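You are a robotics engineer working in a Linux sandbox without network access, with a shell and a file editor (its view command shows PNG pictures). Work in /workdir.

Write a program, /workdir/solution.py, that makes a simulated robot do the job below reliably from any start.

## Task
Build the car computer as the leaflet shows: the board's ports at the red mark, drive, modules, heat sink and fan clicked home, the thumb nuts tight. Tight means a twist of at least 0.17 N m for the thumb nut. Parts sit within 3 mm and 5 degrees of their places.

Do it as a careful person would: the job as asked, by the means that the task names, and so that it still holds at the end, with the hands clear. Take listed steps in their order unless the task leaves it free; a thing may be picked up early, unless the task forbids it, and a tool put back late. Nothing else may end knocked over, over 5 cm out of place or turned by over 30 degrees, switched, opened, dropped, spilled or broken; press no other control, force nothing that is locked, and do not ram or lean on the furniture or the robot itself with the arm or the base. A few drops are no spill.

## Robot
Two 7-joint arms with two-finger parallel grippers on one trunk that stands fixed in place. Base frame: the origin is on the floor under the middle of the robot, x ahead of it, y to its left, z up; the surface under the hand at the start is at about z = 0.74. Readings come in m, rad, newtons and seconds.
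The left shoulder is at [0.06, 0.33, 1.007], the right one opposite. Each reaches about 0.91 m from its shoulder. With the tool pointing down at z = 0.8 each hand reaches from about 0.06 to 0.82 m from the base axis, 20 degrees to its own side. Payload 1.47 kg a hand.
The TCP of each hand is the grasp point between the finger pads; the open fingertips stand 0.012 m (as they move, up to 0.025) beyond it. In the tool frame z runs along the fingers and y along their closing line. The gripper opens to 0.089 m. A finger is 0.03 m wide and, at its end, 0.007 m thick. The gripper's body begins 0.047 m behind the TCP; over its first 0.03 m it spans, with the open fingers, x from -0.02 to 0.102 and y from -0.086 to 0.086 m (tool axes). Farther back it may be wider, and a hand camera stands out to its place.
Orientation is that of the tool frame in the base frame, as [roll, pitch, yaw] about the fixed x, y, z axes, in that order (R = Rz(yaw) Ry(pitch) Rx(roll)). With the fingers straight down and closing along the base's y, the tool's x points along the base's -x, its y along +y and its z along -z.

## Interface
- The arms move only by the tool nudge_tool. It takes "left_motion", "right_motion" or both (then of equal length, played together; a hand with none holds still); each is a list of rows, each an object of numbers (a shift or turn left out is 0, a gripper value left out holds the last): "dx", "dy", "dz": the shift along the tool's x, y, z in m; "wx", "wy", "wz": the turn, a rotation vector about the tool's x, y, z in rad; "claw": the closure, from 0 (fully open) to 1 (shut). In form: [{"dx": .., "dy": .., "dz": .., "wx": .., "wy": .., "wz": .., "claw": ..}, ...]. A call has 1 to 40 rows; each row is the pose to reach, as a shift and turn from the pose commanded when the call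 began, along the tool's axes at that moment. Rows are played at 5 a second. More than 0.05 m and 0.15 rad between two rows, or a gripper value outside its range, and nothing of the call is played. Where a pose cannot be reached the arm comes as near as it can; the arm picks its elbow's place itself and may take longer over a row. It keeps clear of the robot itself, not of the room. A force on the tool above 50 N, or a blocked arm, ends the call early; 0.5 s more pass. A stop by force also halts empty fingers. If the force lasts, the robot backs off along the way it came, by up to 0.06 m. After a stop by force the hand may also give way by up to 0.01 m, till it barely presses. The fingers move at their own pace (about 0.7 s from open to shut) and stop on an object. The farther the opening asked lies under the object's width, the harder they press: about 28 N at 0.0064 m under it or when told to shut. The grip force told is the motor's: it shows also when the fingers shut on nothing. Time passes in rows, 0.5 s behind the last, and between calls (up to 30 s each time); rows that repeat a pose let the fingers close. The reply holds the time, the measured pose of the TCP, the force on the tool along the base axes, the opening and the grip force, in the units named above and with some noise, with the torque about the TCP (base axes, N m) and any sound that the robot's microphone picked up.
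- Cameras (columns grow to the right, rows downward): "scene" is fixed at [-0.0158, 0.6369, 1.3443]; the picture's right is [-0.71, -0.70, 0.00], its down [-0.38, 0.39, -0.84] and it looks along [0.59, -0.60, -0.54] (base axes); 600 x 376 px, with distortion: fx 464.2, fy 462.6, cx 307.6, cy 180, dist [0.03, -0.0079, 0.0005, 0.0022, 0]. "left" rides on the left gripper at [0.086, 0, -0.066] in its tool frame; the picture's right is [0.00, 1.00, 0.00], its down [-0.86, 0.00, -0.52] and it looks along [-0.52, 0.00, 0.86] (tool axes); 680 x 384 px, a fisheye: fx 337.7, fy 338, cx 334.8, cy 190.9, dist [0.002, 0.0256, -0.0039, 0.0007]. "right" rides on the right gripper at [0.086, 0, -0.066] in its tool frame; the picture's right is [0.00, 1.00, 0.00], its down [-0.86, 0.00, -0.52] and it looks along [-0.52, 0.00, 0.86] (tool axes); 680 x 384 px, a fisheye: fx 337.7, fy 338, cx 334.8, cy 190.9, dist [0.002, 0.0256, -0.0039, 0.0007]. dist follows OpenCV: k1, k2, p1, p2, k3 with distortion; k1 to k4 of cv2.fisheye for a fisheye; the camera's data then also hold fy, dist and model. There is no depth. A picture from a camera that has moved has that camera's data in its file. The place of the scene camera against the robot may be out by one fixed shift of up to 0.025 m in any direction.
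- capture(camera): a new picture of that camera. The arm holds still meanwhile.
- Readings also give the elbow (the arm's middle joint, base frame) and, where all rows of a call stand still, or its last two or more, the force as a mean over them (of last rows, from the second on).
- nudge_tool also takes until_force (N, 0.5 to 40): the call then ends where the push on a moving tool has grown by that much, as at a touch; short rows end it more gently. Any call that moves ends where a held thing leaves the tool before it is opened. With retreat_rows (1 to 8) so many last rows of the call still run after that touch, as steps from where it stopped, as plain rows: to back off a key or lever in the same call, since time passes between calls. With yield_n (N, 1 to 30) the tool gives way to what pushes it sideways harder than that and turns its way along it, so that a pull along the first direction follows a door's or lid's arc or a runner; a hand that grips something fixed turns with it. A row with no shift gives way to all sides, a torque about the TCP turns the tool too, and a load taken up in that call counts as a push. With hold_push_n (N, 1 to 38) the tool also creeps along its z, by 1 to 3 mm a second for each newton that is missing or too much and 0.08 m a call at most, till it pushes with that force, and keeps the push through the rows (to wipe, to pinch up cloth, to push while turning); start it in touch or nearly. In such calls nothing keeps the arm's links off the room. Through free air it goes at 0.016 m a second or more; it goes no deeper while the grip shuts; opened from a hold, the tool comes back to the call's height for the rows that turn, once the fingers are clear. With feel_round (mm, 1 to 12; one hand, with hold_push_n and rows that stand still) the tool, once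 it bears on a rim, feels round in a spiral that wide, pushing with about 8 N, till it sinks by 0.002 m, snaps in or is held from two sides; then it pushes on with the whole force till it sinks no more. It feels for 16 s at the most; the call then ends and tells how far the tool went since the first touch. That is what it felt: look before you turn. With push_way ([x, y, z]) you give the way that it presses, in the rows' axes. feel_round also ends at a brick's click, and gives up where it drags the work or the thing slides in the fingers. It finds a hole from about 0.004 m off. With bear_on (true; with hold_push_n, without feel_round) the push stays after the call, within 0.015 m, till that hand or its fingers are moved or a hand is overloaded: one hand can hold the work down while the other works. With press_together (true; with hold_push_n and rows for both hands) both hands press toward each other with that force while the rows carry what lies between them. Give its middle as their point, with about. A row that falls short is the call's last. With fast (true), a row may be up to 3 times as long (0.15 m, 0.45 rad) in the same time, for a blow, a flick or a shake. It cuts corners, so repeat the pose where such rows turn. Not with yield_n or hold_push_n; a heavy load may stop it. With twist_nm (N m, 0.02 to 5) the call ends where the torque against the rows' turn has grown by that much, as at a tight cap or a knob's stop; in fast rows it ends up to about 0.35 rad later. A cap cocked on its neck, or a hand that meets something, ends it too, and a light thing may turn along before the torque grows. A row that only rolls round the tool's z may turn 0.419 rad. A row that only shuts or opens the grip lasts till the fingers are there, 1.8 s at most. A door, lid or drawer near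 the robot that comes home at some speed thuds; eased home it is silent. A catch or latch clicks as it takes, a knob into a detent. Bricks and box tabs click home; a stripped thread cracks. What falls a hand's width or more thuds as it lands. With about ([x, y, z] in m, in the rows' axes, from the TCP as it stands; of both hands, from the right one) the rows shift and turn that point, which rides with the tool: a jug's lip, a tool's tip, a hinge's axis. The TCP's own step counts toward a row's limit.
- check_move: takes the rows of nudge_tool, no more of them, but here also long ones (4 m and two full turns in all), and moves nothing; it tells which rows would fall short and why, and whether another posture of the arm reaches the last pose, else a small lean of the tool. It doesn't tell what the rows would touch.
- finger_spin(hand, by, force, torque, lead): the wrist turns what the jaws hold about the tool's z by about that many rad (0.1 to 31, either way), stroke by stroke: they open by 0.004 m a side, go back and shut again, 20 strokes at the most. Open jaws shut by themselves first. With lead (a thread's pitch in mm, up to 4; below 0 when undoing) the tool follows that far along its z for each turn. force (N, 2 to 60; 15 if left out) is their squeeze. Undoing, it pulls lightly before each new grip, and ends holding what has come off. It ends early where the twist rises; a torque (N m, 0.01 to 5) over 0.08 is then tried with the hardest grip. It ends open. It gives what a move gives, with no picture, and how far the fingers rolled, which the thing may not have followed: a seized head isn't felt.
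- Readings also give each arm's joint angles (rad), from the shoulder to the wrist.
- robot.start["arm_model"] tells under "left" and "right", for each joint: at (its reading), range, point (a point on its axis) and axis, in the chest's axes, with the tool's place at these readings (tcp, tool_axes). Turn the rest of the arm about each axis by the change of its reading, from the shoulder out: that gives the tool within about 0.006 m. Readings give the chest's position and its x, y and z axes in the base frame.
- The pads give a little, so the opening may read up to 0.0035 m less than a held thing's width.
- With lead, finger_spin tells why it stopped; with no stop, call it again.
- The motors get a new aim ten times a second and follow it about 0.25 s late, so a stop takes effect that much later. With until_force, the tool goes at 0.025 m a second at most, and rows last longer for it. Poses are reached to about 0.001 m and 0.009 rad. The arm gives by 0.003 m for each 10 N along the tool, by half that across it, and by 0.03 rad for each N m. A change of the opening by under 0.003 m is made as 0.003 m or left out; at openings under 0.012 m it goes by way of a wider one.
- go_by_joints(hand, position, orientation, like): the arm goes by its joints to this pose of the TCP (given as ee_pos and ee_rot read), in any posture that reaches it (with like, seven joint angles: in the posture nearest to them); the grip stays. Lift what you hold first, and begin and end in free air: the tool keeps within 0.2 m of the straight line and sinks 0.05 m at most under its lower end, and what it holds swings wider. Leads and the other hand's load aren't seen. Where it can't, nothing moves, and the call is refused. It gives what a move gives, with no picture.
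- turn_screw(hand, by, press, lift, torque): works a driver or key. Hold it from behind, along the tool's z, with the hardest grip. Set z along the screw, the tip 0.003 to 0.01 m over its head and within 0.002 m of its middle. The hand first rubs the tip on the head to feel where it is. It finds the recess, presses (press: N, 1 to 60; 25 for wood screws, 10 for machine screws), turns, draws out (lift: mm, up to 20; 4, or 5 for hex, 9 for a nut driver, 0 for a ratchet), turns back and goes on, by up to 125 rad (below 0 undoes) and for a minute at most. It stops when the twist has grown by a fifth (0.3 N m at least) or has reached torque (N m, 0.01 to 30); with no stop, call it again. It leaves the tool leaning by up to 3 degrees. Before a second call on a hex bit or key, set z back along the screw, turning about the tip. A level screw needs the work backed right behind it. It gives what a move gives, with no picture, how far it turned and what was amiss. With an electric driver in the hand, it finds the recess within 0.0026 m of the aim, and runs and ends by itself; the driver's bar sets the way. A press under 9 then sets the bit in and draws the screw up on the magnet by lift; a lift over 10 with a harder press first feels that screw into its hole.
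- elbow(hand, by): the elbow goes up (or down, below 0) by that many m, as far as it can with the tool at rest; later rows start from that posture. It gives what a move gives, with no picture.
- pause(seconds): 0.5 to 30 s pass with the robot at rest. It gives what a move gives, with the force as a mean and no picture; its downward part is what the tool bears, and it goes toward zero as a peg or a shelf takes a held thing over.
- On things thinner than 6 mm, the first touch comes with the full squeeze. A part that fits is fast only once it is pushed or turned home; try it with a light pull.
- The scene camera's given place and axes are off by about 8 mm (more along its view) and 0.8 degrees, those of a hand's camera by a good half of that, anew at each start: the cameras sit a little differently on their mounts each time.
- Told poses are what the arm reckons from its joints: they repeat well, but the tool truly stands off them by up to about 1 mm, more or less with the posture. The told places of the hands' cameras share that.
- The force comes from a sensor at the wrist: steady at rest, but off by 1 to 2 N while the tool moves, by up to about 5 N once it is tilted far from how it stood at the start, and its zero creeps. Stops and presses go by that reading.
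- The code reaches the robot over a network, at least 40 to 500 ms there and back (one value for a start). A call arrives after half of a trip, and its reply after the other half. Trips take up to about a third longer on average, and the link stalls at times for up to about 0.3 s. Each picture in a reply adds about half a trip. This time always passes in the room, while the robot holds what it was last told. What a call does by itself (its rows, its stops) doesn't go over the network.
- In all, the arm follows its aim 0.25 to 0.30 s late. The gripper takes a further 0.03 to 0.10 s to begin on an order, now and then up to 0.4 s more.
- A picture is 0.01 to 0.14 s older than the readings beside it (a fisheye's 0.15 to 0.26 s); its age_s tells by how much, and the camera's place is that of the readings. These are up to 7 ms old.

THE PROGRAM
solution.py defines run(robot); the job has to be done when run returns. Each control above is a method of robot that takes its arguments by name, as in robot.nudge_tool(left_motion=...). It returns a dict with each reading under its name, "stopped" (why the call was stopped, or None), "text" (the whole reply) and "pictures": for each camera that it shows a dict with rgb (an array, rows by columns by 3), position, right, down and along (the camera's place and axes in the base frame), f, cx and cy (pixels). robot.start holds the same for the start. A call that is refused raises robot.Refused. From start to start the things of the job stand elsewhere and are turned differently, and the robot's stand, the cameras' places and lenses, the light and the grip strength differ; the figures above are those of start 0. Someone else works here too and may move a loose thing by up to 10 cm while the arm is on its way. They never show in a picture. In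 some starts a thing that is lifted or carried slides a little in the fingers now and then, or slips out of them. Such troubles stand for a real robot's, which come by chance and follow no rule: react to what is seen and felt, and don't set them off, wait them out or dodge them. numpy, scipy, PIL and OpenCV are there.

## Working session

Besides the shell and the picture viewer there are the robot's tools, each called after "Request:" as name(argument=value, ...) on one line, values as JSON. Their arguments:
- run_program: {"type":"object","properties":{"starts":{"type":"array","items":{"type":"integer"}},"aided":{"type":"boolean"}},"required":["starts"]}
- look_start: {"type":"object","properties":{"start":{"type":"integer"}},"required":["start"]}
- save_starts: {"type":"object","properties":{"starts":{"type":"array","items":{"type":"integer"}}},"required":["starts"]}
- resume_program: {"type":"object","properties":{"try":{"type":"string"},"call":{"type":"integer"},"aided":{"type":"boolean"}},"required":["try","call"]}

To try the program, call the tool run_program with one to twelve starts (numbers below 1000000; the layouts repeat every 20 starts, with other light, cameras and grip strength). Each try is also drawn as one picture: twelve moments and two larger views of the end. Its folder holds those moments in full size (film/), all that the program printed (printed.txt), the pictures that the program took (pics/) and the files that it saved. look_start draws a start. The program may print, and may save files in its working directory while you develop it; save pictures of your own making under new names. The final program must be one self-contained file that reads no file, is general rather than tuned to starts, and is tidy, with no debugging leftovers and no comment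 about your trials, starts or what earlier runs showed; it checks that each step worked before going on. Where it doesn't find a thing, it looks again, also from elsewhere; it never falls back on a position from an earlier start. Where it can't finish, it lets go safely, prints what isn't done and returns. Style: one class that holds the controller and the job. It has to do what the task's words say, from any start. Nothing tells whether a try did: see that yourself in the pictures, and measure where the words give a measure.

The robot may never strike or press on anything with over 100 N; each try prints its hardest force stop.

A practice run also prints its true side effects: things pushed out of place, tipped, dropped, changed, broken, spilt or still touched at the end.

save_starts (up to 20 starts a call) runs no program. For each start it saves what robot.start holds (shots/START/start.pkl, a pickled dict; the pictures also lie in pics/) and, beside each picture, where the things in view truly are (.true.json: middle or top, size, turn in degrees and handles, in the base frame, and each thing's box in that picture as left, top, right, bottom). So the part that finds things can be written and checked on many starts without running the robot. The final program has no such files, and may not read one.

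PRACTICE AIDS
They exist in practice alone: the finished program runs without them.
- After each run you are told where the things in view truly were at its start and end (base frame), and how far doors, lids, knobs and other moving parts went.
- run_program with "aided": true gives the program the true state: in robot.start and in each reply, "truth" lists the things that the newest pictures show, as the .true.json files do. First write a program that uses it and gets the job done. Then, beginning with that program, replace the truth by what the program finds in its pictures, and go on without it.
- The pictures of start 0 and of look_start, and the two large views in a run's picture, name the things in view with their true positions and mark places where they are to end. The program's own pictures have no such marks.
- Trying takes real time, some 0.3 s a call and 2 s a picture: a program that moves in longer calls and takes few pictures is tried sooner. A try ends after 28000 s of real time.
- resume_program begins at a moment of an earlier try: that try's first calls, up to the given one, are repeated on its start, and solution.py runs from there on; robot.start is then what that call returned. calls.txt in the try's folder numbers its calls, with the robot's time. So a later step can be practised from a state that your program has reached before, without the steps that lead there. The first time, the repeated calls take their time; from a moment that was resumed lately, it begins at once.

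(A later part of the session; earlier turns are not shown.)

```bash
cd /workdir && cat src/a_head.py src/c_parts.py
```

```text
"""Build the small car computer: drive, board, modules, heat sink, fan, spacers, cover and thumb nuts.

Every part is found by fitting its shape to pictures of the hand cameras, which are calibrated first
on the chassis and on the fingers. A part is measured again in the fingers, against the place where it
goes, before it is set in, and each step is checked by feel and by sight.
Poses are 4 x 4 matrices in the base frame, in metres; shapes are written in millimetres.
"""
import contextlib
import functools
import itertools
from types import SimpleNamespace

import cv2
import numpy as np
from scipy.spatial.transform import Rotation

MM = 0.001
HANDS = ("left", "right")
UP = np.array([0.0, 0.0, 1.0])
FULL_OPENING = 0.0888


# ---------------------------------------------------------------- poses

def pose(place=(0, 0, 0), turn=(0, 0, 0)):
    """Pose from a place and a rotation vector or matrix."""
    result = np.eye(4)
    result[:3, :3] = turn if np.ndim(turn) == 2 else cv2.Rodrigues(np.asarray(turn, float))[0]
    result[:3, 3] = place
    return result


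def shift(x=0.0, y=0.0, z=0.0):
    return pose((x, y, z))


def spin(x=0.0, y=0.0, z=0.0):
    return pose(turn=(x, y, z))


def invert(a):
    return np.linalg.inv(a)


def carry(a, points):
    return np.asarray(points) @ a[:3, :3].T + a[:3, 3]


def twist(a):
    """A pose as six numbers: its shift and its rotation vector."""
    return np.r_[a[:3, 3], Rotation.from_matrix(a[:3, :3]).as_rotvec()]


def unit(v):
    return v / (np.linalg.norm(v, axis=-1, keepdims=True) + 1e-12)


def swing(a, b):
    """The shortest rotation that takes direction a to direction b."""
    axis = np.cross(a, b)
    angle = np.arctan2(np.linalg.norm(axis), np.dot(a, b))
    return pose(turn=angle * (unit(axis) if np.linalg.norm(axis) > 1e-9 else np.array([1.0, 0, 0])))


def heading(a):
    return np.arctan2(a[1, 0], a[0, 0])


def tilt(a):
    return np.arccos(np.clip(a[2, 2], -1, 1))


def fingers_down(yaw=0.0, lean=0.0):
    """Tool orientation; at yaw 0 the camera looks along x, and lean swings the fingertips that way."""
    return spin(z=yaw) @ spin(y=np.pi - lean)


def tip_length(opening):
    """How far the fingertips stand beyond the TCP."""
    return np.sqrt(0.055 ** 2 - (opening / 2 - 0.009) ** 2) - 0.030


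# ---------------------------------------------------------------- arms

def make_arm(model, chest):
    points = np.array(model["point"]) + chest
    axes = unit(np.array(model["axis"]))
    tool = pose(np.array(model["tcp"]) + chest, np.array(model["tool_axes"]).T)
    return SimpleNamespace(rest=np.array(model["at"]), limits=np.array(model["range"]), points=points,
                           axes=axes, tool=tool, shoulder=points[0], side=-np.sign(axes[0, 2]))


def forward(arm, joints):
    """The tool's pose, and a point and the direction of each joint's axis."""
    chain, points, axes = np.eye(4), np.zeros((7, 3)), np.zeros((7, 3))
    for k in range(7):
        points[k], axes[k] = carry(chain, arm.points[k]), chain[:3, :3] @ arm.axes[k]
        turn = cv2.Rodrigues(arm.axes[k] * (joints[k] - arm.rest[k]))[0]
        chain = chain @ pose(arm.points[k] - turn @ arm.points[k], turn)
    return chain @ arm.tool, points, axes


def spare_reach(arm, tool):
    """By how much the arm is short of being stretched at this pose."""
    along = tool[:3, 2]
    wrist = tool[:3, 3] - 0.247 * along - arm.shoulder
    axial = wrist @ along
    return 0.649 - np.hypot(axial, np.linalg.norm(wrist - axial * along) - 0.076)


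def bearing(arm, point):
    return np.arctan2(point[1] - arm.shoulder[1], point[0] - arm.shoulder[0])


def wrist_roll(arm, tool):
    """About where the last joint stands at this pose."""
    upright = swing(tool[:3, 2], -UP) @ tool @ spin(y=np.pi)
    return (arm.side * (heading(upright) - bearing(arm, carry(tool, -0.247 * UP)))) % (2 * np.pi) - np.pi


def posture(arm, tool):
    """Joint angles for a pose with the elbow up and room to the joints' limits, or None."""
    if spare_reach(arm, tool) < 0.002:
        return None
    way = bearing(arm, carry(tool, -0.247 * UP))
    lean = np.arcsin(tool[:2, 2] @ [np.cos(way), np.sin(way)])
    joints = np.array([-arm.side * way, 0.3, 0.0, 1.8, 0.0, 1.04 - lean, wrist_roll(arm, tool)])
    ease = np.array([0.0, 0.0, 1.0, 0.0, 0.5, 0.0, 0.0])
    low, high = arm.limits[:, 0] + 0.12, arm.limits[:, 1] - 0.12
    weight = np.array([300, 300, 300, 100, 100, 100])
    for _ in range(40):
        now, points, axes = forward(arm, joints)
        miss = np.r_[tool[:3, 3] - now[:3, 3], twist(tool @ invert(now))[3:]]
        slope = np.r_[np.cross(axes, now[:3, 3] - points).T, axes.T] * weight[:, None]
        excess = np.clip(joints, low, high) - joints
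        stiff = 100.0 * (excess != 0)
        step = np.linalg.solve(slope.T @ slope + np.diag(ease + stiff + 0.3),
                               slope.T @ (miss * weight) - ease * joints + stiff * excess)
        joints = joints + step * min(1.0, 0.4 / (np.abs(step).max() + 1e-9))
        if np.abs(step).max() < 2e-3:
            break
    reached = np.abs(miss[:3]).max() < 0.001 and np.abs(miss[3:]).max() < 0.005
    return joints if reached and np.abs(excess).max() < 0.04 and abs(joints[2]) < 0.9 else None


def legs(arm, first, last):
    """The postures that split a move by the joints so that the tool stays near the straight line of each leg."""
    places = np.array([forward(arm, joints)[0][:3, 3] for joints in np.linspace(first, last, 9)])
    bulge = np.abs(places - np.linspace(places[0], places[-1], 9)) / [0.12, 0.12, 0.03]
    return np.linspace(first, last, 2 + int(np.sqrt(bulge.max())))[1:]


def rightmost(arm, joints):
    """How far to the right the arm reaches, with the housing that stands out from its elbow."""
    _, points, axes = forward(arm, joints)
    return min(points[:, 1].min() - 0.06, points[3, 1] - 0.118 * abs(axes[3, 1]))


def raised(arm, tool, height):
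    """The pose lifted to at least that height, and drawn in as far as the arm's reach demands."""
    tool = shift(z=max(height - tool[2, 3], 0)) @ tool
    inward = unit((arm.shoulder - tool[:3, 3]) * [1, 1, 0])
    return shift(*(inward * 1.1 * max(0.004 - spare_reach(arm, tool), 0))) @ tool


# ---------------------------------------------------------------- cameras

def to_pixels(view, points):
    """Pixels of points given in the camera's frame (fisheye model)."""
    radius = np.hypot(points[..., 0], points[..., 1]) + 1e-9
    angle = np.minimum(np.arctan2(radius, points[..., 2]), 1.6)
    a2, k = angle * angle, view.dist
    bent = angle * (1 + a2 * (k[0] + a2 * (k[1] + a2 * (k[2] + a2 * k[3]))))
    return points[..., :2] * (bent / radius)[..., None] * view.focal + view.centre


def to_rays(view, pixels):
    """Unit rays in the camera's frame."""
    flat = (np.asarray(pixels, float) - view.centre) / view.focal
    bent = np.hypot(flat[..., 0], flat[..., 1]) + 1e-9
    angle, k = bent, view.dist
    for _ in range(6):
        a2 = angle * angle
        angle = bent / (1 + a2 * (k[0] + a2 * (k[1] + a2 * (k[2] + a2 * k[3]))))
    return np.concatenate([flat * (np.sin(angle) / bent)[..., None], np.cos(angle)[..., None]], -1)


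def camera_of(view):
    return view.tool @ view.eye.mount


def project(view, points):
    return to_pixels(view, carry(invert(camera_of(view)), points))


def on_level(view, pixels, height):
    """Where the rays of these pixels meet a level plane."""
    camera = camera_of(view)
    rays = to_rays(view, pixels) @ camera[:3, :3].T
    return camera[:3, 3] + rays * ((height - camera[2, 3]) / np.minimum(rays[..., 2], -0.05))[..., None]


def sample(image, pixels):
    """Bilinear samples of an image; zero outside it."""
    flat = np.asarray(pixels, np.float32).reshape(-1, 2)
    count = len(flat)
    grid = np.resize(flat, (count // 1024 + 1, 1024, 2)) if count else np.zeros((1, 1, 2), np.float32)
    values = cv2.remap(image, grid, None, cv2.INTER_LINEAR)
    return values.reshape(-1, *image.shape[2:])[:count].reshape(*np.shape(pixels)[:-1], *image.shape[2:])


# ---------------------------------------------------------------- the parts, each with its origin under its middle

POSTS = [(x, y) for x in (-56, 56) for y in (-46, 46)]
WALL = box(None, -600, 1000, -100, 0, -40, 900)
SOLIDS = dict(
    chassis=box("grey", -90, 90, -75, 75, 6.4, 9.4) + box("red", -35, 35, 62, 71, 10, 13.5)
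    + both_ways(box("black", 39.4, 43, -31, 31, 10, 15.7) + box("black", 24, 43, 27.4, 31, 10, 15.7)
                + box("black", 24, 43, -31, -27.4, 10, 15.7))
    + sum((rod("yellow", x, y, 5.6, 10, 29) + rod("metal", x, y, 2.9, 29, 87.7) for x, y in POSTS), []),
    drive=box("grey", -38.6, 38.6, -26.6, 26.6, 0, 9.3) + box("white", -30, 30, -21, 8.6, 9.5, 9.52)
    + box("blue", -30, 30, 8.6, 21, 9.5, 9.52),
    board=box("green", -66, 66, -56, 56, 0.4, 2) + sum((rod("hole", x, y, 3.7, 2, 2.02) for x, y in POSTS), [])
    + sum((box("metal", x - 8.8, x + 8.8, 37, 54.8, 2, 18) for x in (-20, 0, 20)), [])
    + frame("black", -44, 8, -23, 29, 2, 6.7, 2.5) + box("metal", -33, -3, -12, 18, 2, 4)
    + frame("yellow", 31, 41, -37, 37, 2, 8.8, 2.5) + frame("white", -30, 20, -52, -36, 2, 8.8, 2.5),
    power=box("ivory", -22, 22, -5, 5, 0, 11.9) + box("bright", -22, 22, -5, 5, 11.9, 11.905)
    + box("yellow", -22, 22, -0.8, 0.8, 11.9, 33)
    + both_ways(box("dull", -17.5, -6.5, -4.8, -0.8, 17.8, 28.8) + box("dull", -3.2, 3.8, -2, -0.8, 19.3, 26.3)
                + box(None, 8, 16, -5, -0.8, 13, 31)),
    memory=box("green", -0.8, 0.8, -33.7, 33.7, 3.6, 30.2) + box("gold", -0.8, 0.8, -33.7, 33.7, 0, 3.6)
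    + both_ways(sum((box("chip", 0.8, 2, y - 5.9, y + 5.9, 8.4, 25.8) for y in (-24, -8, 8, 24)), [])),
    sink=box("metal", -22.8, 22.8, -22.8, 22.8, 0, 15) + frame("black", -23, 23, -23, 23, 15, 18, 2.5),
    fan=box("black", -19.8, 19.8, -19.8, 19.8, 0.5, 11.5) + rod("blue", 0, 0, 7, 11.5, 11.8),
    spacer=rod("red", 0, 0, 7, 0, 42) + rod("hole", 0, 0, 3.6, -0.02, 0) + rod("hole", 0, 0, 3.6, 42, 42.02),
    cover=box("glass", -68, 68, -58, 58, 0.5, 4) + box("metal", -23.8, 23.8, -5.6, 5.6, 4, 21.8)
    + sum((rod("hole", x, y, 3.7, 4, 4.02) for x, y in POSTS), []),
    nut=rod("yellow", 0, 0, 12.5, 6, 15) + rod("yellow", 0, 0, 7, 0, 6)
    + rod("hole", 0, 0, 3.2, -0.02, 0) + rod("hole", 0, 0, 3.2, 15, 15.02),
    left_mat=box("brown", -130, 130, -135, 135, 0, 8) + box("pale", 15, 105, 11, 19, 8, 17)
    + box("pale", 15, 105, 81, 89, 8, 17) + frame("pale", 34.5, 115.5, -83.5, -66.5, 8, 16, 5.5)
    + frame("pale", -13, 9, -108, -52, 8, 14, 4.5),
    right_mat=box("brown", -130, 130, -110, 110, 0, 8) + box("pale", 20, 110, -39, -31, 8, 17)
    + box("pale", 20, 110, 31, 39, 8, 17) + sum((rod("pale", -40, y, 2, 8, 16) for y in (-78, -26, 26, 78)), []),
    leaflet=box("white", 7, 307, -210, 210, 0, 2) + box(None, 0, 7, -210, 210, 0, 2),
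    wall=WALL, room=WALL + box(None, 0, 1000, 0, 1200, -40, 0),
)
LEAFLET_SLOPE = 1.05
SHAPES = {name: make_shape(solids) for name, solids in SOLIDS.items()}
```

```bash
cd /workdir && cat src/b_shapes.py src/c2_hand.py src/d_sight.py
```

```text
# ---------------------------------------------------------------- shapes

def box(colour, x0, x1, y0, y1, z0, z1):
    return [(colour, False, np.array([x0, y0, z0]) * MM, np.array([x1, y1, z1]) * MM)]


def rod(colour, x, y, radius, z0, z1):
    return [(colour, True, np.array([x - radius, y - radius, z0]) * MM, np.array([x + radius, y + radius, z1]) * MM)]


def frame(colour, x0, x1, y0, y1, z0, z1, wall):
    return (box(colour, x0, x1, y0, y0 + wall, z0, z1) + box(colour, x0, x1, y1 - wall, y1, z0, z1)
            + box(colour, x0, x0 + wall, y0, y1, z0, z1) + box(colour, x1 - wall, x1, y0, y1, z0, z1))


def both_ways(solids):
    """The solids together with their copies turned by half a turn."""
    flip = np.array([-1, -1, 1])
    return solids + [(colour, is_round, np.minimum(low * flip, high * flip), np.maximum(low * flip, high * flip))
                     for colour, is_round, low, high in solids]


def make_shape(solids, spacing=2.5):
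    """A union of boxes and upright rods, with points along their edges and the two faces that meet there."""
    rows, eye = [], np.eye(3)
    for index, (colour, is_round, low, high) in enumerate(solids):
        middle, half = (low + high) / 2, (high - low) / 2
        if colour is None:
            continue
        if is_round:
            for angle in np.arange(0, 2 * np.pi, min(0.4, spacing * MM / half[0])):
                out = np.array([np.cos(angle), np.sin(angle), 0.0])
                rows += [(index, *(middle + out * half[0] + s * half[2] * UP), *out, *(s * UP)) for s in (-1, 1)]
            for z in np.arange(low[2] + MM, high[2] - MM, spacing * MM):
                rows += [(index, middle[0], middle[1], z, 0, 0, 0, 0, 0, s) for s in (-1, 1)]
            continue
        for k in range(3):
            count = int((2 * half[k] - 1.5 * MM) / (spacing * MM) + 0.7)
            steps = ((np.arange(count) + 0.5) / max(count, 1) * 2 - 1) * (half[k] - 0.75 * MM)
            for a, b in itertools.product((eye[k - 1], -eye[k - 1]), (eye[k - 2], -eye[k - 2])):
                rows += [(index, *(middle + (a + b) * half + step * eye[k]), *a, *b) for step in steps]
    rows = np.array(rows).reshape(-1, 10)
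    colours, is_round, low, high = zip(*solids)
    first, last = np.min(low, axis=0), np.max(high, axis=0)
    return SimpleNamespace(colours=np.array([colour or "" for colour in colours]), round=np.array(is_round),
                           low=np.array(low), high=np.array(high), middle=(first + last) / 2,
                           half=(last - first) / 2, radius=np.linalg.norm(last - first) / 2,
                           owner=rows[:, 0].astype(int), points=rows[:, 1:4], face_a=rows[:, 4:7], face_b=rows[:, 7:])


def ray_depths(shape, origin, rays):
    """For each ray and solid, the distance at which the ray enters it, or infinity."""
    slow = 1 / np.where(np.abs(rays) < 1e-9, 1e-9, rays)[:, None, :]
    near, far = (shape.low - origin) * slow, (shape.high - origin) * slow
    near, far = np.minimum(near, far), np.maximum(near, far)
    enter = np.maximum(np.maximum(near[..., 0], near[..., 1]), near[..., 2])
    leave = np.minimum(np.minimum(far[..., 0], far[..., 1]), far[..., 2])
    if shape.round.any():
        low, high = shape.low[shape.round], shape.high[shape.round]
        offset = (low + high)[:, :2] / 2 - origin[:2]
        flat = np.sum(rays[:, :2] ** 2, 1, keepdims=True) + 1e-12
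        along = rays[:, :2] @ offset.T / flat
        square = along ** 2 - (np.sum(offset ** 2, 1) - ((high - low)[:, 0] / 2) ** 2) / flat
        chord = np.sqrt(np.maximum(square, 0))
        enter[:, shape.round] = np.maximum(enter[:, shape.round], along - chord)
        leave[:, shape.round] = np.minimum(leave[:, shape.round], along + chord)
    return np.where((enter < leave) & (enter > 0), enter, np.inf)


def clearance(shape, points):
    """Distance of each point from the shape; negative inside."""
    offset = np.abs(points[:, None, :] - (shape.low + shape.high) / 2)
    half = (shape.high - shape.low) / 2
    beyond = offset - half
    radial = np.hypot(offset[..., 0], offset[..., 1]) - half[:, 0]
    beyond[..., 0] = np.where(shape.round, radial, beyond[..., 0])
    beyond[..., 1] = np.where(shape.round, -1.0, beyond[..., 1])
    return (np.linalg.norm(np.maximum(beyond, 0), axis=2) + np.minimum(beyond.max(2), 0)).min(1)


def distance_from(obstacles, points):
    """Distance of each point from the nearest of some shapes with their poses."""
    return np.min([clearance(shape, carry(invert(place), points)) for shape, place in obstacles], axis=0)


def gap(bodies, obstacles, enough):
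    """The least distance between two lists of shapes with their poses, as far as it is less than enough."""
    least = enough
    for (shape, place), (other, at) in itertools.product(bodies, obstacles):
        relative = invert(at) @ place
        if np.linalg.norm(carry(relative, shape.middle) - other.middle) > shape.radius + other.radius + least:
            continue
        for solid, points in ((other, carry(relative, shape.points)), (shape, carry(invert(relative), other.points))):
            points = points[np.all(np.abs(points - solid.middle) < solid.half + max(least, 0), axis=1)]
            least = clearance(solid, points).min(initial=least)
    return least


def contour(shape, origin):
    """The outline of each solid as seen from a point: edge points, directions, outward normals and solids."""
    points, a, b = shape.points.copy(), shape.face_a.copy(), shape.face_b
    tangents = np.cross(a, b)
    flank = ~a.any(1)
    if flank.any():
        radius = (shape.high - shape.low)[shape.owner[flank], :1] / 2
        toward = (origin - points[flank]) * [1, 1, 0]
        ratio = np.minimum(radius / (np.linalg.norm(toward, axis=1, keepdims=True) + 1e-9), 1)
        a[flank] = unit(toward) * ratio + np.cross(b[flank], unit(toward)) * np.sqrt(1 - ratio ** 2)
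        points[flank] += a[flank] * radius
        tangents[flank] = UP
    sight = unit(origin - points)
    keep = np.where(flank, np.abs(sight[:, 2]) < 0.98, (np.sum(a * sight, 1) > 0) != (np.sum(b * sight, 1) > 0))
    keep &= np.abs(np.sum(tangents * sight, 1)) < 0.98
    outward = unit(np.cross(tangents, sight))
    outward *= np.sign(np.sum(outward * np.where(flank[:, None], a, a + b), 1))[:, None]
    return np.flatnonzero(keep), points[keep], tangents[keep], outward[keep]


# ---------------------------------------------------------------- the gripper, in the tool's frame

MOUNT = pose([0.0864, 0, -0.0664], [-0.426, -0.426, 1.5284])
MOUNT_SPREAD = np.array([0.005, 0.005, 0.010, 0.008, 0.008, 0.008])
VIEW_SPREAD = np.array([0.0003, 0.0003, 0.0003, 0.0013, 0.0013, 0.0013])


@functools.lru_cache(maxsize=64)
def finger_shape(opening):
    side, tip = opening / 2 / MM, tip_length(opening) / MM
    return make_shape(both_ways(box("black", -14.6, 15, side + 0.15, side + 7.6, tip - 26, tip - 2.2)
                                + box(None, -17, 17, side - 2, side + 30, tip - 60, tip - 25.9)
                                + box(None, -11, 16, side + 7.6, side + 30, tip - 26, tip - 7)), spacing=1.5)


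@functools.lru_cache(maxsize=64)
def gripper_shape(opening):
    """What hides the view of the hand's own camera."""
    side, tip = opening / 2 / MM, tip_length(opening) / MM
    return make_shape(both_ways(box(None, -17, 17, side - 0.3, side + 9, tip - 42, tip + 1)
                                + box(None, -11, 11, side + 2, side + 16, tip - 50, tip - 4)
                                + box(None, -14, 14, side - 6, side + 46, tip - 90, tip - 38)))


@functools.lru_cache(maxsize=64)
def hull_shape(opening):
    """The room that the gripper and the wrist take up."""
    side, tip = opening / 2 / MM, tip_length(opening) / MM
    finger = box("black", -15, 15, side, side + 7.6, tip - 40, tip)
    for out, behind in ((13, 8), (22, 30), (33, 42), (46, 52)):
        finger += box("black", -10, 10, side + 7, side + out, tip - behind - 36, tip - behind)
    return make_shape(both_ways(finger) + box("black", -22, 27, -54, 54, -75, -47) + box("black", -54, 39, -54, 54, -150, -70)
                      + box("black", 27, 106, -17, 17, -100, -53) + rod("black", 0, 0, 50, -290, -150), spacing=4)


# ---------------------------------------------------------------- fitting shapes to pictures

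# How each colour differs from what lies around it, in the logarithms of red, green and blue.
CONTRAST = dict(red=(1, -1, 0), green=(-1, 1, 0), blue=(-1, 0, 1), yellow=(0.3, 0.7, -1), grey=(-1.5, 0, 1.5),
                glass=(-2.5, 0, 2.5), black=(-0.3, -0.2, 0), white=(0.2, 0, 0.3), bright=(0.2, 0, 0.3),
                brown=(0, -1, 0), pale=(0, 1, 0))


def make_view(picture, tool, eye, opening):
    rgb = picture["rgb"].astype(np.float32)
    return SimpleNamespace(image=cv2.GaussianBlur(rgb, (0, 0), 0.6), tool=tool, eye=eye, opening=opening,
                           focal=np.array([picture["f"], picture["fy"]]), dist=np.array(picture["dist"]),
                           centre=np.array([picture["cx"], picture["cy"]]))


def hidden(blockers, origin, points):
    """Which points lie behind one of the blockers, given as shapes with their poses."""
    result = np.zeros(len(points), bool)
    for shape, place in blockers:
        back = invert(place)
        start = carry(back, origin)
        rays = carry(back, points) - start
        far, rays = np.linalg.norm(rays, axis=1), unit(rays)
        middle, radius = shape.middle - start, shape.radius
        near = np.flatnonzero(middle @ middle - np.maximum(rays @ middle, 0) ** 2 < radius ** 2)
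        result[near] |= ray_depths(shape, start, rays[near]).min(1) < far[near] - 1.5 * MM
    return result


def in_picture(view, pixels, border=4):
    return np.all((pixels > border) & (pixels < np.array(view.image.shape[1::-1]) - 1 - border), axis=-1)


def visible_edges(shape, place, view, blockers):
    """The points of the shape's outline that the view should show, and how their pixels move with them."""
    camera = camera_of(view)
    to_camera = invert(camera) @ place
    origin = invert(to_camera)[:3, 3]
    index, points, tangents, outward = contour(shape, origin)
    owner, far = shape.owner[index], np.linalg.norm(points - origin, axis=1)
    inner = ray_depths(shape, origin, unit(points - outward * 0.05 * MM - origin))
    outer = ray_depths(shape, origin, unit(points + outward * far[:, None] * 0.002 - origin))
    nearest = outer.min(1)
    behind = shape.colours[outer.argmin(1)]
    merged = np.isfinite(nearest) & ((behind == shape.colours[owner]) | (behind == ""))
    pixels = to_pixels(view, carry(to_camera, points))
    keep = (inner.min(1) > inner[np.arange(len(owner)), owner] - 0.1 * MM) & np.isfinite(inner.min(1))
    keep &= ~merged & (nearest > far - 4 * MM) & in_picture(view, pixels)
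    keep[keep] = ~hidden(blockers, camera[:3, 3], carry(place, points[keep]))
    points, pixels = points[keep], pixels[keep]
    slopes = (to_pixels(view, carry(to_camera, points[:, None] + 1e-5 * np.eye(3))) - pixels[:, None]) / 1e-5
    along = unit(np.einsum("nk,nkj->nj", tangents[keep], slopes))
    across = along[:, ::-1] * [1, -1]
    across *= np.sign(np.einsum("nk,nkj,nj->n", outward[keep], slopes, across))[:, None]
    return SimpleNamespace(owner=owner[keep], points=points, pixels=pixels, along=along, across=across,
                           slope=np.einsum("nkj,nj->nk", slopes, across), to_camera=to_camera)


def match_edges(shape, edges, view, reach):
    """For each outline point, how many pixels outward the best edge of the picture lies, and how clear it is."""
    steps = np.arange(-reach - 2, reach + 2.01, 0.5)
    grid = (edges.pixels[:, None, None] + edges.across[:, None, None] * steps[:, None, None]
            + edges.along[:, None, None] * np.array([-1.2, 0, 1.2])[:, None])
    profile = sample(view.image, grid).mean(2)
    steep = np.linalg.norm(profile[:, 2:] - profile[:, :-2], axis=2)
    wanted = np.array([CONTRAST.get(colour, (0, 0, 0)) for colour in shape.colours])[edges.owner]
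    fall = np.einsum("nsc,nc->ns", np.log((profile[:, :-6] + 8) / (profile[:, 6:] + 8)), wanted)
    right_way = np.where(wanted.any(1)[:, None], np.clip(fall / 0.15, 0, 1), 0.6)
    before, here, after = steep[:, 1:-3], steep[:, 2:-2], steep[:, 3:-1]
    clear = (here >= before) * (here > after) * right_way * np.clip((here - 2) / (here + 4), 0, 1)
    best = np.argmax(clear * np.exp(-0.5 * (steps[3:-3] / (0.6 * reach)) ** 2), axis=1)
    pick = np.arange(len(best)), best
    bend = np.minimum(before[pick] - 2 * here[pick] + after[pick], -1e-6)
    return steps[3:-3][best] + np.clip(0.25 * (before[pick] - after[pick]) / bend, -0.3, 0.3), clear[pick]


def leverage(edges, to_frame):
    """How the edge points move in the picture when the shape shifts and turns in a given frame."""
    slope = edges.slope @ to_frame[:3, :3].T
    return np.c_[slope, np.cross(carry(to_frame, edges.points), slope)]


def fit(shape, place, views, spread, reaches=(6, 4, 3, 2, 2), blockers=(), expected=None, calibrate=False):
    """Move a shape till its outline lies on the edges of the pictures.

    spread says how far it may be from the expected pose, along and about its own axes. Each view may be
    a little off its told pose. With calibrate the camera's mount is fitted too, with the fingers' help.
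    """
    expected = place if expected is None else expected
    eye, count = views[0].eye, len(views)
    spreads = np.r_[spread, MOUNT_SPREAD if calibrate else np.full(6, 1e-8), np.tile(VIEW_SPREAD, count)]
    if count == 1:
        spreads[12:] = 1e-8
    errors = np.zeros((count, 6))
    for reach in reaches:
        slopes, gaps, clarity = [np.zeros((0, len(spreads)))], [[]], [[]]
        for k, view in enumerate(views):
            error = view.tool @ pose(errors[k, :3], errors[k, 3:]) @ invert(view.tool)
            terms = [(shape, error @ place, [(gripper_shape(view.opening), view.tool), *blockers])]
            for body, at, others in terms + calibrate * [(finger_shape(view.opening), view.tool, [])]:
                edges = visible_edges(body, at, view, others)
                gap, clear = match_edges(body, edges, view, reach)
                slope = np.zeros((len(gap), len(spreads)))
                slope[:, 6:12] = -leverage(edges, edges.to_camera)
                if body is shape:
                    slope[:, :6] = leverage(edges, np.eye(4))
                    slope[:, 12 + 6 * k:18 + 6 * k] = leverage(edges, invert(view.tool) @ at)
                slopes, gaps, clarity = slopes + [slope], gaps + [gap], clarity + [clear]
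        slope, gap, clear = np.vstack(slopes) * spreads, np.concatenate(gaps), np.concatenate(clarity)
        pull = np.r_[twist(invert(place) @ expected), calibrate * twist(invert(eye.mount) @ MOUNT), -errors.ravel()]
        step = np.zeros(len(spreads))
        for width in (0.6 * reach, 0.4 * reach, 0.3 * reach, 0.25 * reach):
            weight = 2 * clear / (1 + ((slope @ step - gap) / width) ** 2)
            firmness = slope.T @ (slope * weight[:, None]) + np.eye(len(spreads))
            step = np.linalg.solve(firmness, slope.T @ (weight * gap) + pull / spreads)
        agree = (np.abs(slope @ step - gap) < 1.0) * np.clip(clear / 0.4, 0, 1)
        step *= spreads
        place, errors = place @ pose(step[:3], step[3:6]), errors + step[12:].reshape(count, 6)
        if calibrate:
            eye.mount = eye.mount @ pose(step[6:9], step[9:12])
    doubt = (np.sqrt(np.diag(np.linalg.inv(firmness))) * spreads)[:6]
    return SimpleNamespace(pose=place, match=agree.sum() / (len(agree) + 5), count=len(agree), doubt=doubt)
```

```bash
cd /workdir && cat src/e_find.py src/e2_grips.py
```

```text
# ---------------------------------------------------------------- finding things by their colours

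# A colour is a set of bounds: weights on lightness, redness and blueness against the table's wood, and the least sum.
COOL, WARM, PALE, DEEP, LIGHT, DARK = (0, -1, 1), (0, 1, -1), (0, 1, 1), (0, -1, -1), (0.5, 0, 0), (-0.5, 0, 0)
COLOURS = dict(
    red=[((0, 1, 0.5), 0.33)], green=[(DEEP, 0.18), (COOL, 0.1)], yellow=[(DEEP, 0.2), (WARM, 0.3)],
    blue=[(COOL, 0.75), ((0, 0, 1), 0.42)], grey=[(COOL, 0.28), (WARM, -0.75), (PALE, -0.12)],
    glass=[(COOL, 0.12), (WARM, -0.42), (PALE, -0.12), (DARK, 0.0), (LIGHT, -0.45)],
    white=[(COOL, 0.15), (WARM, -0.6), (PALE, -0.12), (LIGHT, -0.25)], black=[(DARK, 0.35), (COOL, 0.05)],
    ivory=[(COOL, 0.08), (WARM, -0.6), (PALE, -0.12), (LIGHT, -0.35)],
    metal=[(COOL, 0.12), (WARM, -0.7), (PALE, -0.15)], chip=[(DARK, 0.42)],
    brown=[(WARM, -0.15), (COOL, -0.4), (DARK, 0.1), ((0, 2, 2), 0.06)],
    bare=[(WARM, -0.15), ((0, -2, -2), -0.06), (LIGHT, -0.35)],
    wood=[(WARM, -0.15), (COOL, -0.5), (PALE, -0.17), (DEEP, -0.27)])
KEY_COLOUR = dict(chassis="grey", drive="blue", board="green", power="yellow", memory="green", sink="black",
                  fan="blue", spacer="red", cover="glass", nut="yellow")
ON_SIDE = [spin(x=np.pi / 2), spin(x=-np.pi / 2)]
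RESTS = dict(power=ON_SIDE, memory=[spin(y=np.pi / 2)], spacer=ON_SIDE[:1], nut=[ON_SIDE[0], spin(x=0.8), spin(x=np.pi)],
             fan=ON_SIDE[:1], sink=ON_SIDE[:1] + [spin(y=np.pi / 2)])
ROUND = ("spacer", "nut")
MODULES = ("power", "memory")
TABLE = 0.74
CELL = 0.004


def tones(view):
    logs = np.log(cv2.GaussianBlur(view.image, (0, 0), 0.8) + 8)
    return np.dstack([logs[..., 1], logs[..., 0] - logs[..., 1], logs[..., 2] - logs[..., 1]])


def learn_wood(view):
    """Note how the bare table looks to this camera."""
    tone = tones(view)[::4, ::4].reshape(-1, 3)
    tone = tone[(np.abs(tone[:, 1] - 0.23) < 0.12) & (np.abs(tone[:, 2] + 0.35) < 0.15)]
    if len(tone) > 2000 or not view.eye.wood:
        view.eye.wood.append(np.median(tone[tone[:, 0] >= np.percentile(tone[:, 0], 60)], axis=0))


def colour_maps(view, colours, blockers):
    """How well each pixel shows each colour; a last layer tells where the view is free."""
    tone = tones(view) - np.median(view.eye.wood, axis=0).astype(np.float32)
    layers = [np.min([np.clip((tone @ np.float32(w) - least) / 0.16 + 0.5, 0, 1) for w, least in COLOURS[c]], axis=0)
              for c in colours]
    rows, columns = tone.shape[:2]
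    pixels = np.stack(np.meshgrid(np.arange(2, columns, 4), np.arange(2, rows, 4)), -1)
    camera = camera_of(view)
    rays = to_rays(view, pixels.reshape(-1, 2)) @ camera[:3, :3].T
    covered = hidden([(gripper_shape(view.opening), view.tool), *blockers], camera[:3, 3], camera[:3, 3] + 2 * rays)
    free = cv2.resize(cv2.erode((~covered).reshape(pixels.shape[:2]).astype(np.float32), None), (columns, rows))
    free[[0, -1]] = free[:, [0, -1]] = 0
    return np.dstack([layer * free for layer in layers] + [free])


@functools.lru_cache(maxsize=None)
def probes(kind):
    """Points on a thing's faces with their normals, colours and weights."""
    shape, random, found = SHAPES[kind], np.random.default_rng(1), {}
    for colour, is_round, low, high in zip(shape.colours, shape.round, shape.low, shape.high):
        half = (high - low) / 2
        areas = np.prod(half) / half
        axis = random.choice(3, 300, p=areas / areas.sum())
        normals = np.eye(3)[axis] * random.choice([-1, 1], (300, 1))
        points = np.where(normals != 0, normals, random.uniform(-0.92, 0.92, (300, 3)))
        if is_round:
            normals[axis < 2] = points[axis < 2] = unit(points[axis < 2] * [1, 1, 0])
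            points[axis < 2, 2] = random.uniform(-0.92, 0.92, np.sum(axis < 2))
        keep = np.hypot(*points.T[:2]) < (1.01 if is_round else 2)
        points = (low + high) / 2 + points * half
        keep &= clearance(shape, points + 0.6 * MM * normals) > 0.59 * MM
        keep &= (normals[:, 2] > -0.5) | (kind in RESTS)
        if colour in COLOURS:
            found.setdefault(colour, []).extend(np.c_[points, normals][keep])
    share = {colour: 60 if colour == KEY_COLOUR[kind] else 24 for colour in found}
    rows = np.vstack([random.permutation(found[colour])[:share[colour]] for colour in found])
    layer = np.concatenate([[k] * min(share[colour], len(found[colour])) for k, colour in enumerate(found)])
    return SimpleNamespace(points=rows[:, :3], normals=rows[:, 3:], layer=layer, colours=[*found, "wood"])


def lowest(shape, places):
    """Height of the shape's lowest point in each pose."""
    slope, half = places[..., 2, None, :3], (shape.high - shape.low) / 2
    flat = np.where(shape.round, np.hypot(slope[..., 0], slope[..., 1]) * half[:, 0],
                    np.sum(np.abs(slope[..., :2]) * half[:, :2], -1))
    depth = np.sum(slope * (shape.low + half), -1) - flat - np.abs(slope[..., 2]) * half[:, 2]
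    return places[..., 2, 3] + depth.min(-1)


def colour_score(kind, places, views, maps, detail=1.0):
    """For each pose, how well the pictures show the thing's colours there, and its ground around it."""
    shape, probe = SHAPES[kind], probes(kind)
    turns, origins = places[:, :3, :3].transpose(0, 2, 1), places[:, None, :3, 3]
    angles = (np.arange(24) + 0.5) * np.pi / 12
    ring = np.c_[np.cos(angles), np.sin(angles), 0 * angles]
    if kind in RESTS:
        ring = shape.middle[None] @ turns + origins + ring * (shape.radius + 6 * MM)
        ring[..., 2] = lowest(shape, places)[:, None]
    else:
        half = shape.half + 10 * MM
        ring = (shape.middle * [1, 1, 0] + half * ring / np.abs(ring).max(1, keepdims=True)) @ turns + origins
    points = np.concatenate([probe.points @ turns + origins, ring], 1).astype(np.float32)
    normals = np.concatenate([probe.normals @ turns, np.broadcast_to(UP, ring.shape)], 1)
    layer = np.r_[probe.layer, [len(probe.colours) - 1] * 24]
    shown = seen = 0
    for view, layers in zip(views, maps):
        facing = np.clip(3 * np.sum(normals * unit(camera_of(view)[:3, 3] - points), -1), 0, 1)
        column, row = np.clip(np.rint(project(view, points)), 0, np.array(layers.shape[1::-1]) - 1).astype(int).T
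        shown, seen = shown + facing * layers[row.T, column.T, layer], seen + facing * layers[row.T, column.T, -1]
    groups = np.eye(len(probe.colours))[layer]
    share = shown @ groups / (seen @ groups + 0.15 * groups.sum(0))
    key = probe.colours.index(KEY_COLOUR[kind])
    weights = np.full(len(probe.colours), detail)
    weights[[key, -1]] = 2, 1.5
    return (np.exp(np.log(share + 0.15) @ weights / weights.sum()) - 0.15) * np.minimum(1, 4 * share[:, key])


def jiggle(places, pivot, scale, random):
    """Copies of the poses, shifted and turned at random about a point of the thing."""
    steps = random.normal(size=(len(places), 6)) * scale
    moved = places.copy()
    moved[:, :3, :3] = Rotation.from_rotvec(steps[:, 3:]).as_matrix() @ places[:, :3, :3]
    moved[:, :3, 3] += steps[:, :3] + (places - moved)[:, :3, :3] @ pivot
    return moved


def propose(kind, views, maps, region):
    """Likely poses of a thing, the best first, with its middle and its foot between the region's two corners."""
    shape, probe, random = SHAPES[kind], probes(kind), np.random.default_rng(len(views))
    key, pivot, size = probe.colours.index(KEY_COLOUR[kind]), shape.middle, 2 * shape.radius
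    rests, (low, high), loose = np.array([np.eye(4)] * 2 + RESTS.get(kind, [])), region, kind != "chassis"

    def score(places, detail):
        spots = np.c_[(places[:, :3, :3] @ pivot + places[:, :3, 3])[:, :2], lowest(shape, places)]
        outside = np.abs(np.clip(spots, low - 0.002, high + 0.002) - spots).sum(1)
        return colour_score(kind, places, views, maps, detail) - 20 * outside

    seeds = []
    for view, layers in zip(views, maps):
        pixels = np.argwhere(layers[..., key] > 0.6)[:, ::-1]
        spots = on_level(view, pixels, (low[2] + high[2]) / 2)[:, :2]
        border = size / 2 + high[2] - low[2]
        keep = np.all((spots > low[:2] - border) & (spots < high[:2] + border), 1)
        if keep.sum() > 3:
            _, cell, crowd = np.unique(spots[keep] // size @ [1, 1000], return_inverse=True, return_counts=True)
            odds, count = 1 / np.maximum(crowd[cell], 20), 6000 // len(views)
            places = jiggle(rests[random.integers(len(rests), size=count)], pivot, [0, 0, 0, 0, 0, 100], random)
            places[:, 2, 3] += random.uniform(low[2], high[2], count) - lowest(shape, places)
            anchors = np.einsum("nij,nj->ni", places[:, :3, :3], random.choice(probe.points[probe.layer == key], count))
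            chosen = random.choice(pixels[keep], count, p=odds / odds.sum())
            places[:, :3, 3] = on_level(view, chosen, places[:, 2, 3] + anchors[:, 2]) - anchors
            seeds.append(places)
    if not seeds:
        return []
    places = np.concatenate(seeds)
    scores = score(places, 0.3)
    scale = np.array([0.1 * size, 0.1 * size, 0.004 * loose, 0.12 * loose, 0.12 * loose, 0.25])
    for shrink, count in zip((1, 0.7, 0.5, 0.4, 0.3, 0.2, 0.15, 0.1), (24, 24, 16, 16, 12, 12, 12, 12)):
        best = places[distinct(places, scores, pivot, 0.3 * size, count)]
        brood = jiggle(np.repeat(best, 50, axis=0), pivot, scale * shrink, random)
        places = np.concatenate([brood] + [best @ spin(z=k * np.pi / 2) for k in range(4)])
        scores = score(places, 1.3 - shrink)
    best = distinct(places, scores, pivot, 0.3 * size, 8)
    return [places[k] for k in best if scores[k] > max(0.15, 0.6 * scores.max())]


def distinct(places, scores, pivot, apart, count):
    """Indices of the best poses; of those near one another only a few, and only if they are turned differently."""
    middles, scores, chosen = places[:, :3, :3] @ pivot + places[:, :3, 3], scores.copy(), []
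    for _ in range(count):
        k = int(np.argmax(scores))
        close = np.linalg.norm(middles - middles[k], axis=1) < apart
        alike = np.sum(places[:, :3, :3] * places[k, :3, :3], (1, 2)) > 2.5
        scores[close] -= 0.12
        scores[close & alike] = -np.inf
        chosen.append(k)
    return chosen


def at_rest(kind, place, rests):
    """The poses near this one in which a thing lies on the table, a mat or its rails in one of the given ways."""
    ups, up = [rest[2, :3] for rest in rests], place[2, :3]
    if kind in ROUND:
        ups = [np.r_[unit(up[:2] + 1e-6) * np.hypot(*other[:2]), other[2]] for other in ups]
    middle = carry(place, SHAPES[kind].middle)
    place = shift(*middle) @ swing(place[:3, :3] @ max(ups, key=up.dot), UP) @ shift(*-middle) @ place
    foot = lowest(SHAPES[kind], place) - TABLE
    return [shift(z=height - foot) @ place for height in (0, 0.008, 0.017) if abs(height - foot) < 0.0115]


def on_table(place):
    return shift(*place[:2, 3], TABLE) @ spin(z=heading(place))


def is_borne(kind, place, ground):
    """Whether a thing in this pose stands on something, and not in it."""
    points = carry(place, SHAPES[kind].points)
    if np.mean(distance_from(ground, points + 0.003 * UP) < 0) > 0.05:
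        return False
    return points[:, 2].min() < TABLE + 0.002 or gap([(SHAPES[kind], shift(z=-0.0015) @ place)], ground, MM) < 0


def fit_level(kind, place, views, blockers, reaches):
    """Fit a thing that can only slide and turn on the level."""
    axes = place[2, :3] ** 2
    spread = np.r_[0.0006 * axes + 0.01 * (1 - axes), 0.2 * axes + 0.004 * (1 - axes)]
    return fit(SHAPES[kind], place, views, spread, reaches, blockers)


def measure(kind, place, views, blockers, reaches=(6, 4, 3, 2, 2)):
    """Fit a loose thing; it is taken to be at rest on a level, unless the pictures say otherwise."""
    free = fit(SHAPES[kind], place, views, [0.01, 0.01, 0.01, 0.2, 0.2, 0.2], reaches, blockers)
    starts = at_rest(kind, free.pose, [np.eye(4), *RESTS.get(kind, [])])
    if tilt(free.pose) > 0.1:
        starts += at_rest(kind, place, [np.eye(4)])
    starts = [start for start in starts if is_borne(kind, start, blockers)]
    free.match *= 0.93
    return max([free] + [fit_level(kind, start, views, blockers, reaches) for start in starts], key=lambda r: r.match)


def detect(kind, views, region, others, ground, hints=()):
    """The ways in which the views may show a thing of this kind among the others, the best first."""
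    maps = [colour_maps(view, probes(kind).colours, others) for view in views]

    def rate(place):
        result = measure(kind, place, views, others + ground, (8, 6, 4, 3, 2, 2))
        result.score = result.match * np.sqrt(max(colour_score(kind, result.pose[None], views, maps)[0], 0))
        return result

    results = sorted(map(rate, [*hints, *propose(kind, views, maps, region)]), key=lambda result: -result.score)
    if kind in MODULES:
        lengthwise = np.eye(3)[SHAPES[kind].half.argmax()]
        results += [rate(result.pose @ shift(*step * MM * lengthwise)) for result in results[:2] for step in (-15, -7, 7, 15)]
    return sorted(results, key=lambda result: -result.score)


def from_above(views, colours, points):
    """How well the views show each of the colours at a grid of points; zero where none of them sees it."""
    seen = sum(sample(colour_maps(view, colours, []), project(view, points)) for view in views)
    return np.moveaxis(seen[..., :-1] / (seen[..., -1:] + 0.1), -1, 0)


def level_grid(middle, reach, height):
    steps = np.arange(-reach, reach + CELL / 2, CELL)
    return np.dstack(np.broadcast_arrays(middle[0] + steps[:, None], middle[1] + steps, height))


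def find_patch(views, colour, size, middle):
    """The pose of a rectangle of this colour and size on the bare table, near the middle and facing the robot."""
    points = level_grid(middle, 0.4, TABLE + 0.007)
    inside, outside = from_above(views, [colour, "bare"], points)
    cells = np.rint(np.array(size[::-1]) / CELL / 2).astype(int) * 2 + 1
    found, count = [], len(points)
    for yaw in np.arange(-24, 25, 1.5):
        turn = cv2.getRotationMatrix2D((count // 2, count // 2), -yaw, 1)
        turned = cv2.warpAffine(inside - outside, turn, (count, count))
        small, large = (cv2.boxFilter(turned, -1, (cells + more).tolist(), normalize=False) for more in (0, 12))
        near = (2 * small - large)[count // 4:-count // 4, count // 4:-count // 4]
        row, column = np.array(np.unravel_index(near.argmax(), near.shape)) + count // 4 - count // 2
        found.append((near.max(), shift(*middle[:2], TABLE) @ spin(z=np.radians(yaw)) @ shift(row * CELL, column * CELL)))
    return max(found, key=lambda entry: entry[0])[1]


def find_corner(views, middle):
    """The table's near right corner, where its bare wood ends at the floor and at the wall."""
    points = level_grid(middle, 0.7, TABLE)
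    bare, = from_above(views, ["bare"], points)
    corner = []
    for axis, first, last, breadth in ((0, -0.4, -0.12, 0.35), (1, -0.68, -0.42, 0.15)):
        along, across = np.moveaxis(points[..., axis] - middle[axis], axis, 0)[:, 0], np.abs(points[..., 1 - axis] - middle[1 - axis])
        profile = np.mean(bare, axis=1 - axis, where=across < breadth)
        rise = np.convolve(profile, [1] * 4 + [0] + [-1] * 4, "same") * (along > first) * (along < last)
        corner.append(middle[axis] + along[rise.argmax()])
    return corner


def fins_along_y(place, views):
    """The heat sink's pose, turned so that its fins run along its y axis."""
    steps = np.arange(-0.016, 0.016, 0.0005)
    points = carry(place, np.dstack(np.broadcast_arrays(steps[:, None], steps, 0.017)))
    tops = np.log([sample(view.image, project(view, points)).sum(2) + 20 for view in views])
    ripple_x, ripple_y = (np.abs(np.diff(tops.mean(axis), axis=1)).sum() for axis in (2, 1))
    return place if ripple_x > ripple_y else place @ spin(z=np.pi / 2)


# ---------------------------------------------------------------- ways to hold the parts

# Pairs of faces for the fingers: how much worse they are than the best, their middle (x, y), the axis across them,
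# their distance, half their breadth, and the heights between which the pads may lie.
FACES = dict(
    chassis=[(0, x, 0, 1, 62, 14, 10.7, 15.7) for x in (-29, 29)]
    + [(7, x, y, axis, 5.8, 0.5, 62, 87) for x, y in POSTS for axis in (0, 1)],
    drive=[(0, 0, 0, 1, 54, 38, 1, 10), (2, 0, 0, 0, 78, 26, 1, 10)],
    board=[(0, 0, 46, 1, 18, 28, 7.8, 18), (1, 0, 46, 0, 57.6, 9, 3, 18), (2, -18, 3, 0, 52, 26, 2.6, 6.7),
           (1, -5, -44, 1, 16, 25, 2.6, 8.8), (1, 36, 0, 0, 10, 37, 2.6, 8.8)],
    power=[(0, 0, 0, 1, 10, 22, 8.8, 28), (3, 0, 0, 0, 44, 4, 1, 28), (3, 0, 0, 0, 44, 4, 9, 32)],
    memory=[(0, 0, 0, 0, 3.6, 30, 10, 25), (3, 0, 0, 1, 68, 2, 10, 30)],
    sink=[(0, 0, 0, 0, 46, 22, 6, 18), (1, 0, 0, 1, 46, 22, 6, 18)],
    fan=[(0, 0, 0, 0, 40, 20, 4.5, 12)],
    spacer=[(0, 0, 0, 1, 14, 0.5, 18, 42), (1.5, 0, 0, 1, 14, 0.5, 1, 41)],
    cover=[(0, 0, 0, 1, 12, 23, 6, 22), (1, 0, 0, 0, 48, 6, 6, 22)],
    nut=[(0, 0, 0, 1, 25, 0.5, 4, 15)])
SYMMETRY = dict(chassis=1, drive=1, board=1, power=2, memory=2, sink=2, fan=4, spacer=12, cover=2, nut=12)
LEANS = np.arange(-15, 17) * np.pi / 16


def alike(kind, place):
    """All the poses in which a thing looks as it does in this one."""
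    if kind in ROUND and 0.05 < tilt(place) < 3.1:
        place = place @ spin(z=np.arctan2(-place[2, 0], place[2, 1]))
    ends = [place] + [place @ shift(z=0.042) @ spin(x=np.pi)] * (kind == "spacer")
    return [end @ spin(z=2 * np.pi * k / SYMMETRY[kind]) for end in ends for k in range(SYMMETRY[kind])]


def slant(tool):
    """How far the fingers are from pointing down."""
    return np.pi - tilt(tool)


@functools.lru_cache(maxsize=2048)
def lay_pads(face, yaw, lean, floors):
    """The tool's pose on a pair of faces, as deep as the floors allow; these are planes in the thing's frame."""
    cost, x, y, axis, width, breadth, low, high = face
    middle, turn, steps = np.array([x, y, (low + high) / 2]) * MM, fingers_down(yaw, lean), np.linspace(-1, 1, 7)
    spots = np.array([a * breadth * np.eye(3)[1 - axis] + b * (high - low) / 2 * UP for a in steps for b in steps])
    spots = spots * MM @ turn[:3, :3]
    tips = np.stack(np.meshgrid(np.arange(-14, 15, 2) if lean else 0, 0, np.arange(-12, 25, 0.2)), -1).reshape(-1, 3) * MM
    inside = np.minimum(tips[:, 2:] - spots[:, 2], 0.015 - np.abs(tips[:, :1] - spots[:, 0]))
    corners = np.array(list(itertools.product((-15, 15), (-width / 2 - 8, width / 2 + 8), [0]))) * MM
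    corners, floors = middle + carry(turn, tips[:, None] + corners), np.array([(0, 0, 1, low * MM - 1e-6), *floors])
    free = np.all(corners @ floors[:, :3].T >= floors[:, 3], axis=(1, 2))
    best = np.argmax(free * (1 + np.clip(inside, 0, 0.008).mean(1) - 0.01 * np.abs(tips).sum(1)))
    hold, depth = shift(*middle) @ turn @ shift(*tips[best] - tip_length(width * MM) * UP), inside[best].max() * free[best]
    return dict(hold=hold, width=width * MM, middle=middle, depth=depth, cost=cost + 6 * max(1 - depth / 0.01, 0) ** 2)


def grips(kind, place, goals, slants):
    """The ways to take a thing so that it can be held at some of the goals, with the fingers slanting no more than given."""
    def floor(at, spare):
        return (*at[2, :3].round(3), round(lowest(SHAPES[kind], at) - at[2, 3] + spare, 4))

    found, starts = [], alike(kind, place)
    for face, lean, half_turns in itertools.product(FACES[kind], LEANS, range(1 + (SYMMETRY[kind] == 1))):
        yaw = (half_turns + (1 - face[3]) / 2) * np.pi
        turn = fingers_down(yaw, lean)
        ends = [goal for goal in goals if slant(goal @ turn) < slants[1]]
        for start in starts if ends else ():
            depth = np.inf
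            for spare in (0.8 * MM, 2.6 * MM) if slant(start @ turn) < slants[0] else ():
                grip = SimpleNamespace(**lay_pads(face, yaw, lean, (floor(start, spare), floor(ends[0], spare))), start=start, ends=ends)
                if 2.4 * MM < grip.depth < depth:
                    grip.cost += 8 * slant(ends[0] @ turn) * (slants[1] < 1)
                    found.append(grip)
                    depth = grip.depth
    return found


def strain(arm, tool):
    """How awkward a pose is for the arm."""
    across = max(-arm.side * tool[1, 3], 0)
    stretch = max(0.03 - spare_reach(arm, tool), 0)
    return 100 * stretch + 4 * across + 1.5 * (wrist_roll(arm, tool) / np.pi) ** 4 + 2 * slant(tool) ** 2
```

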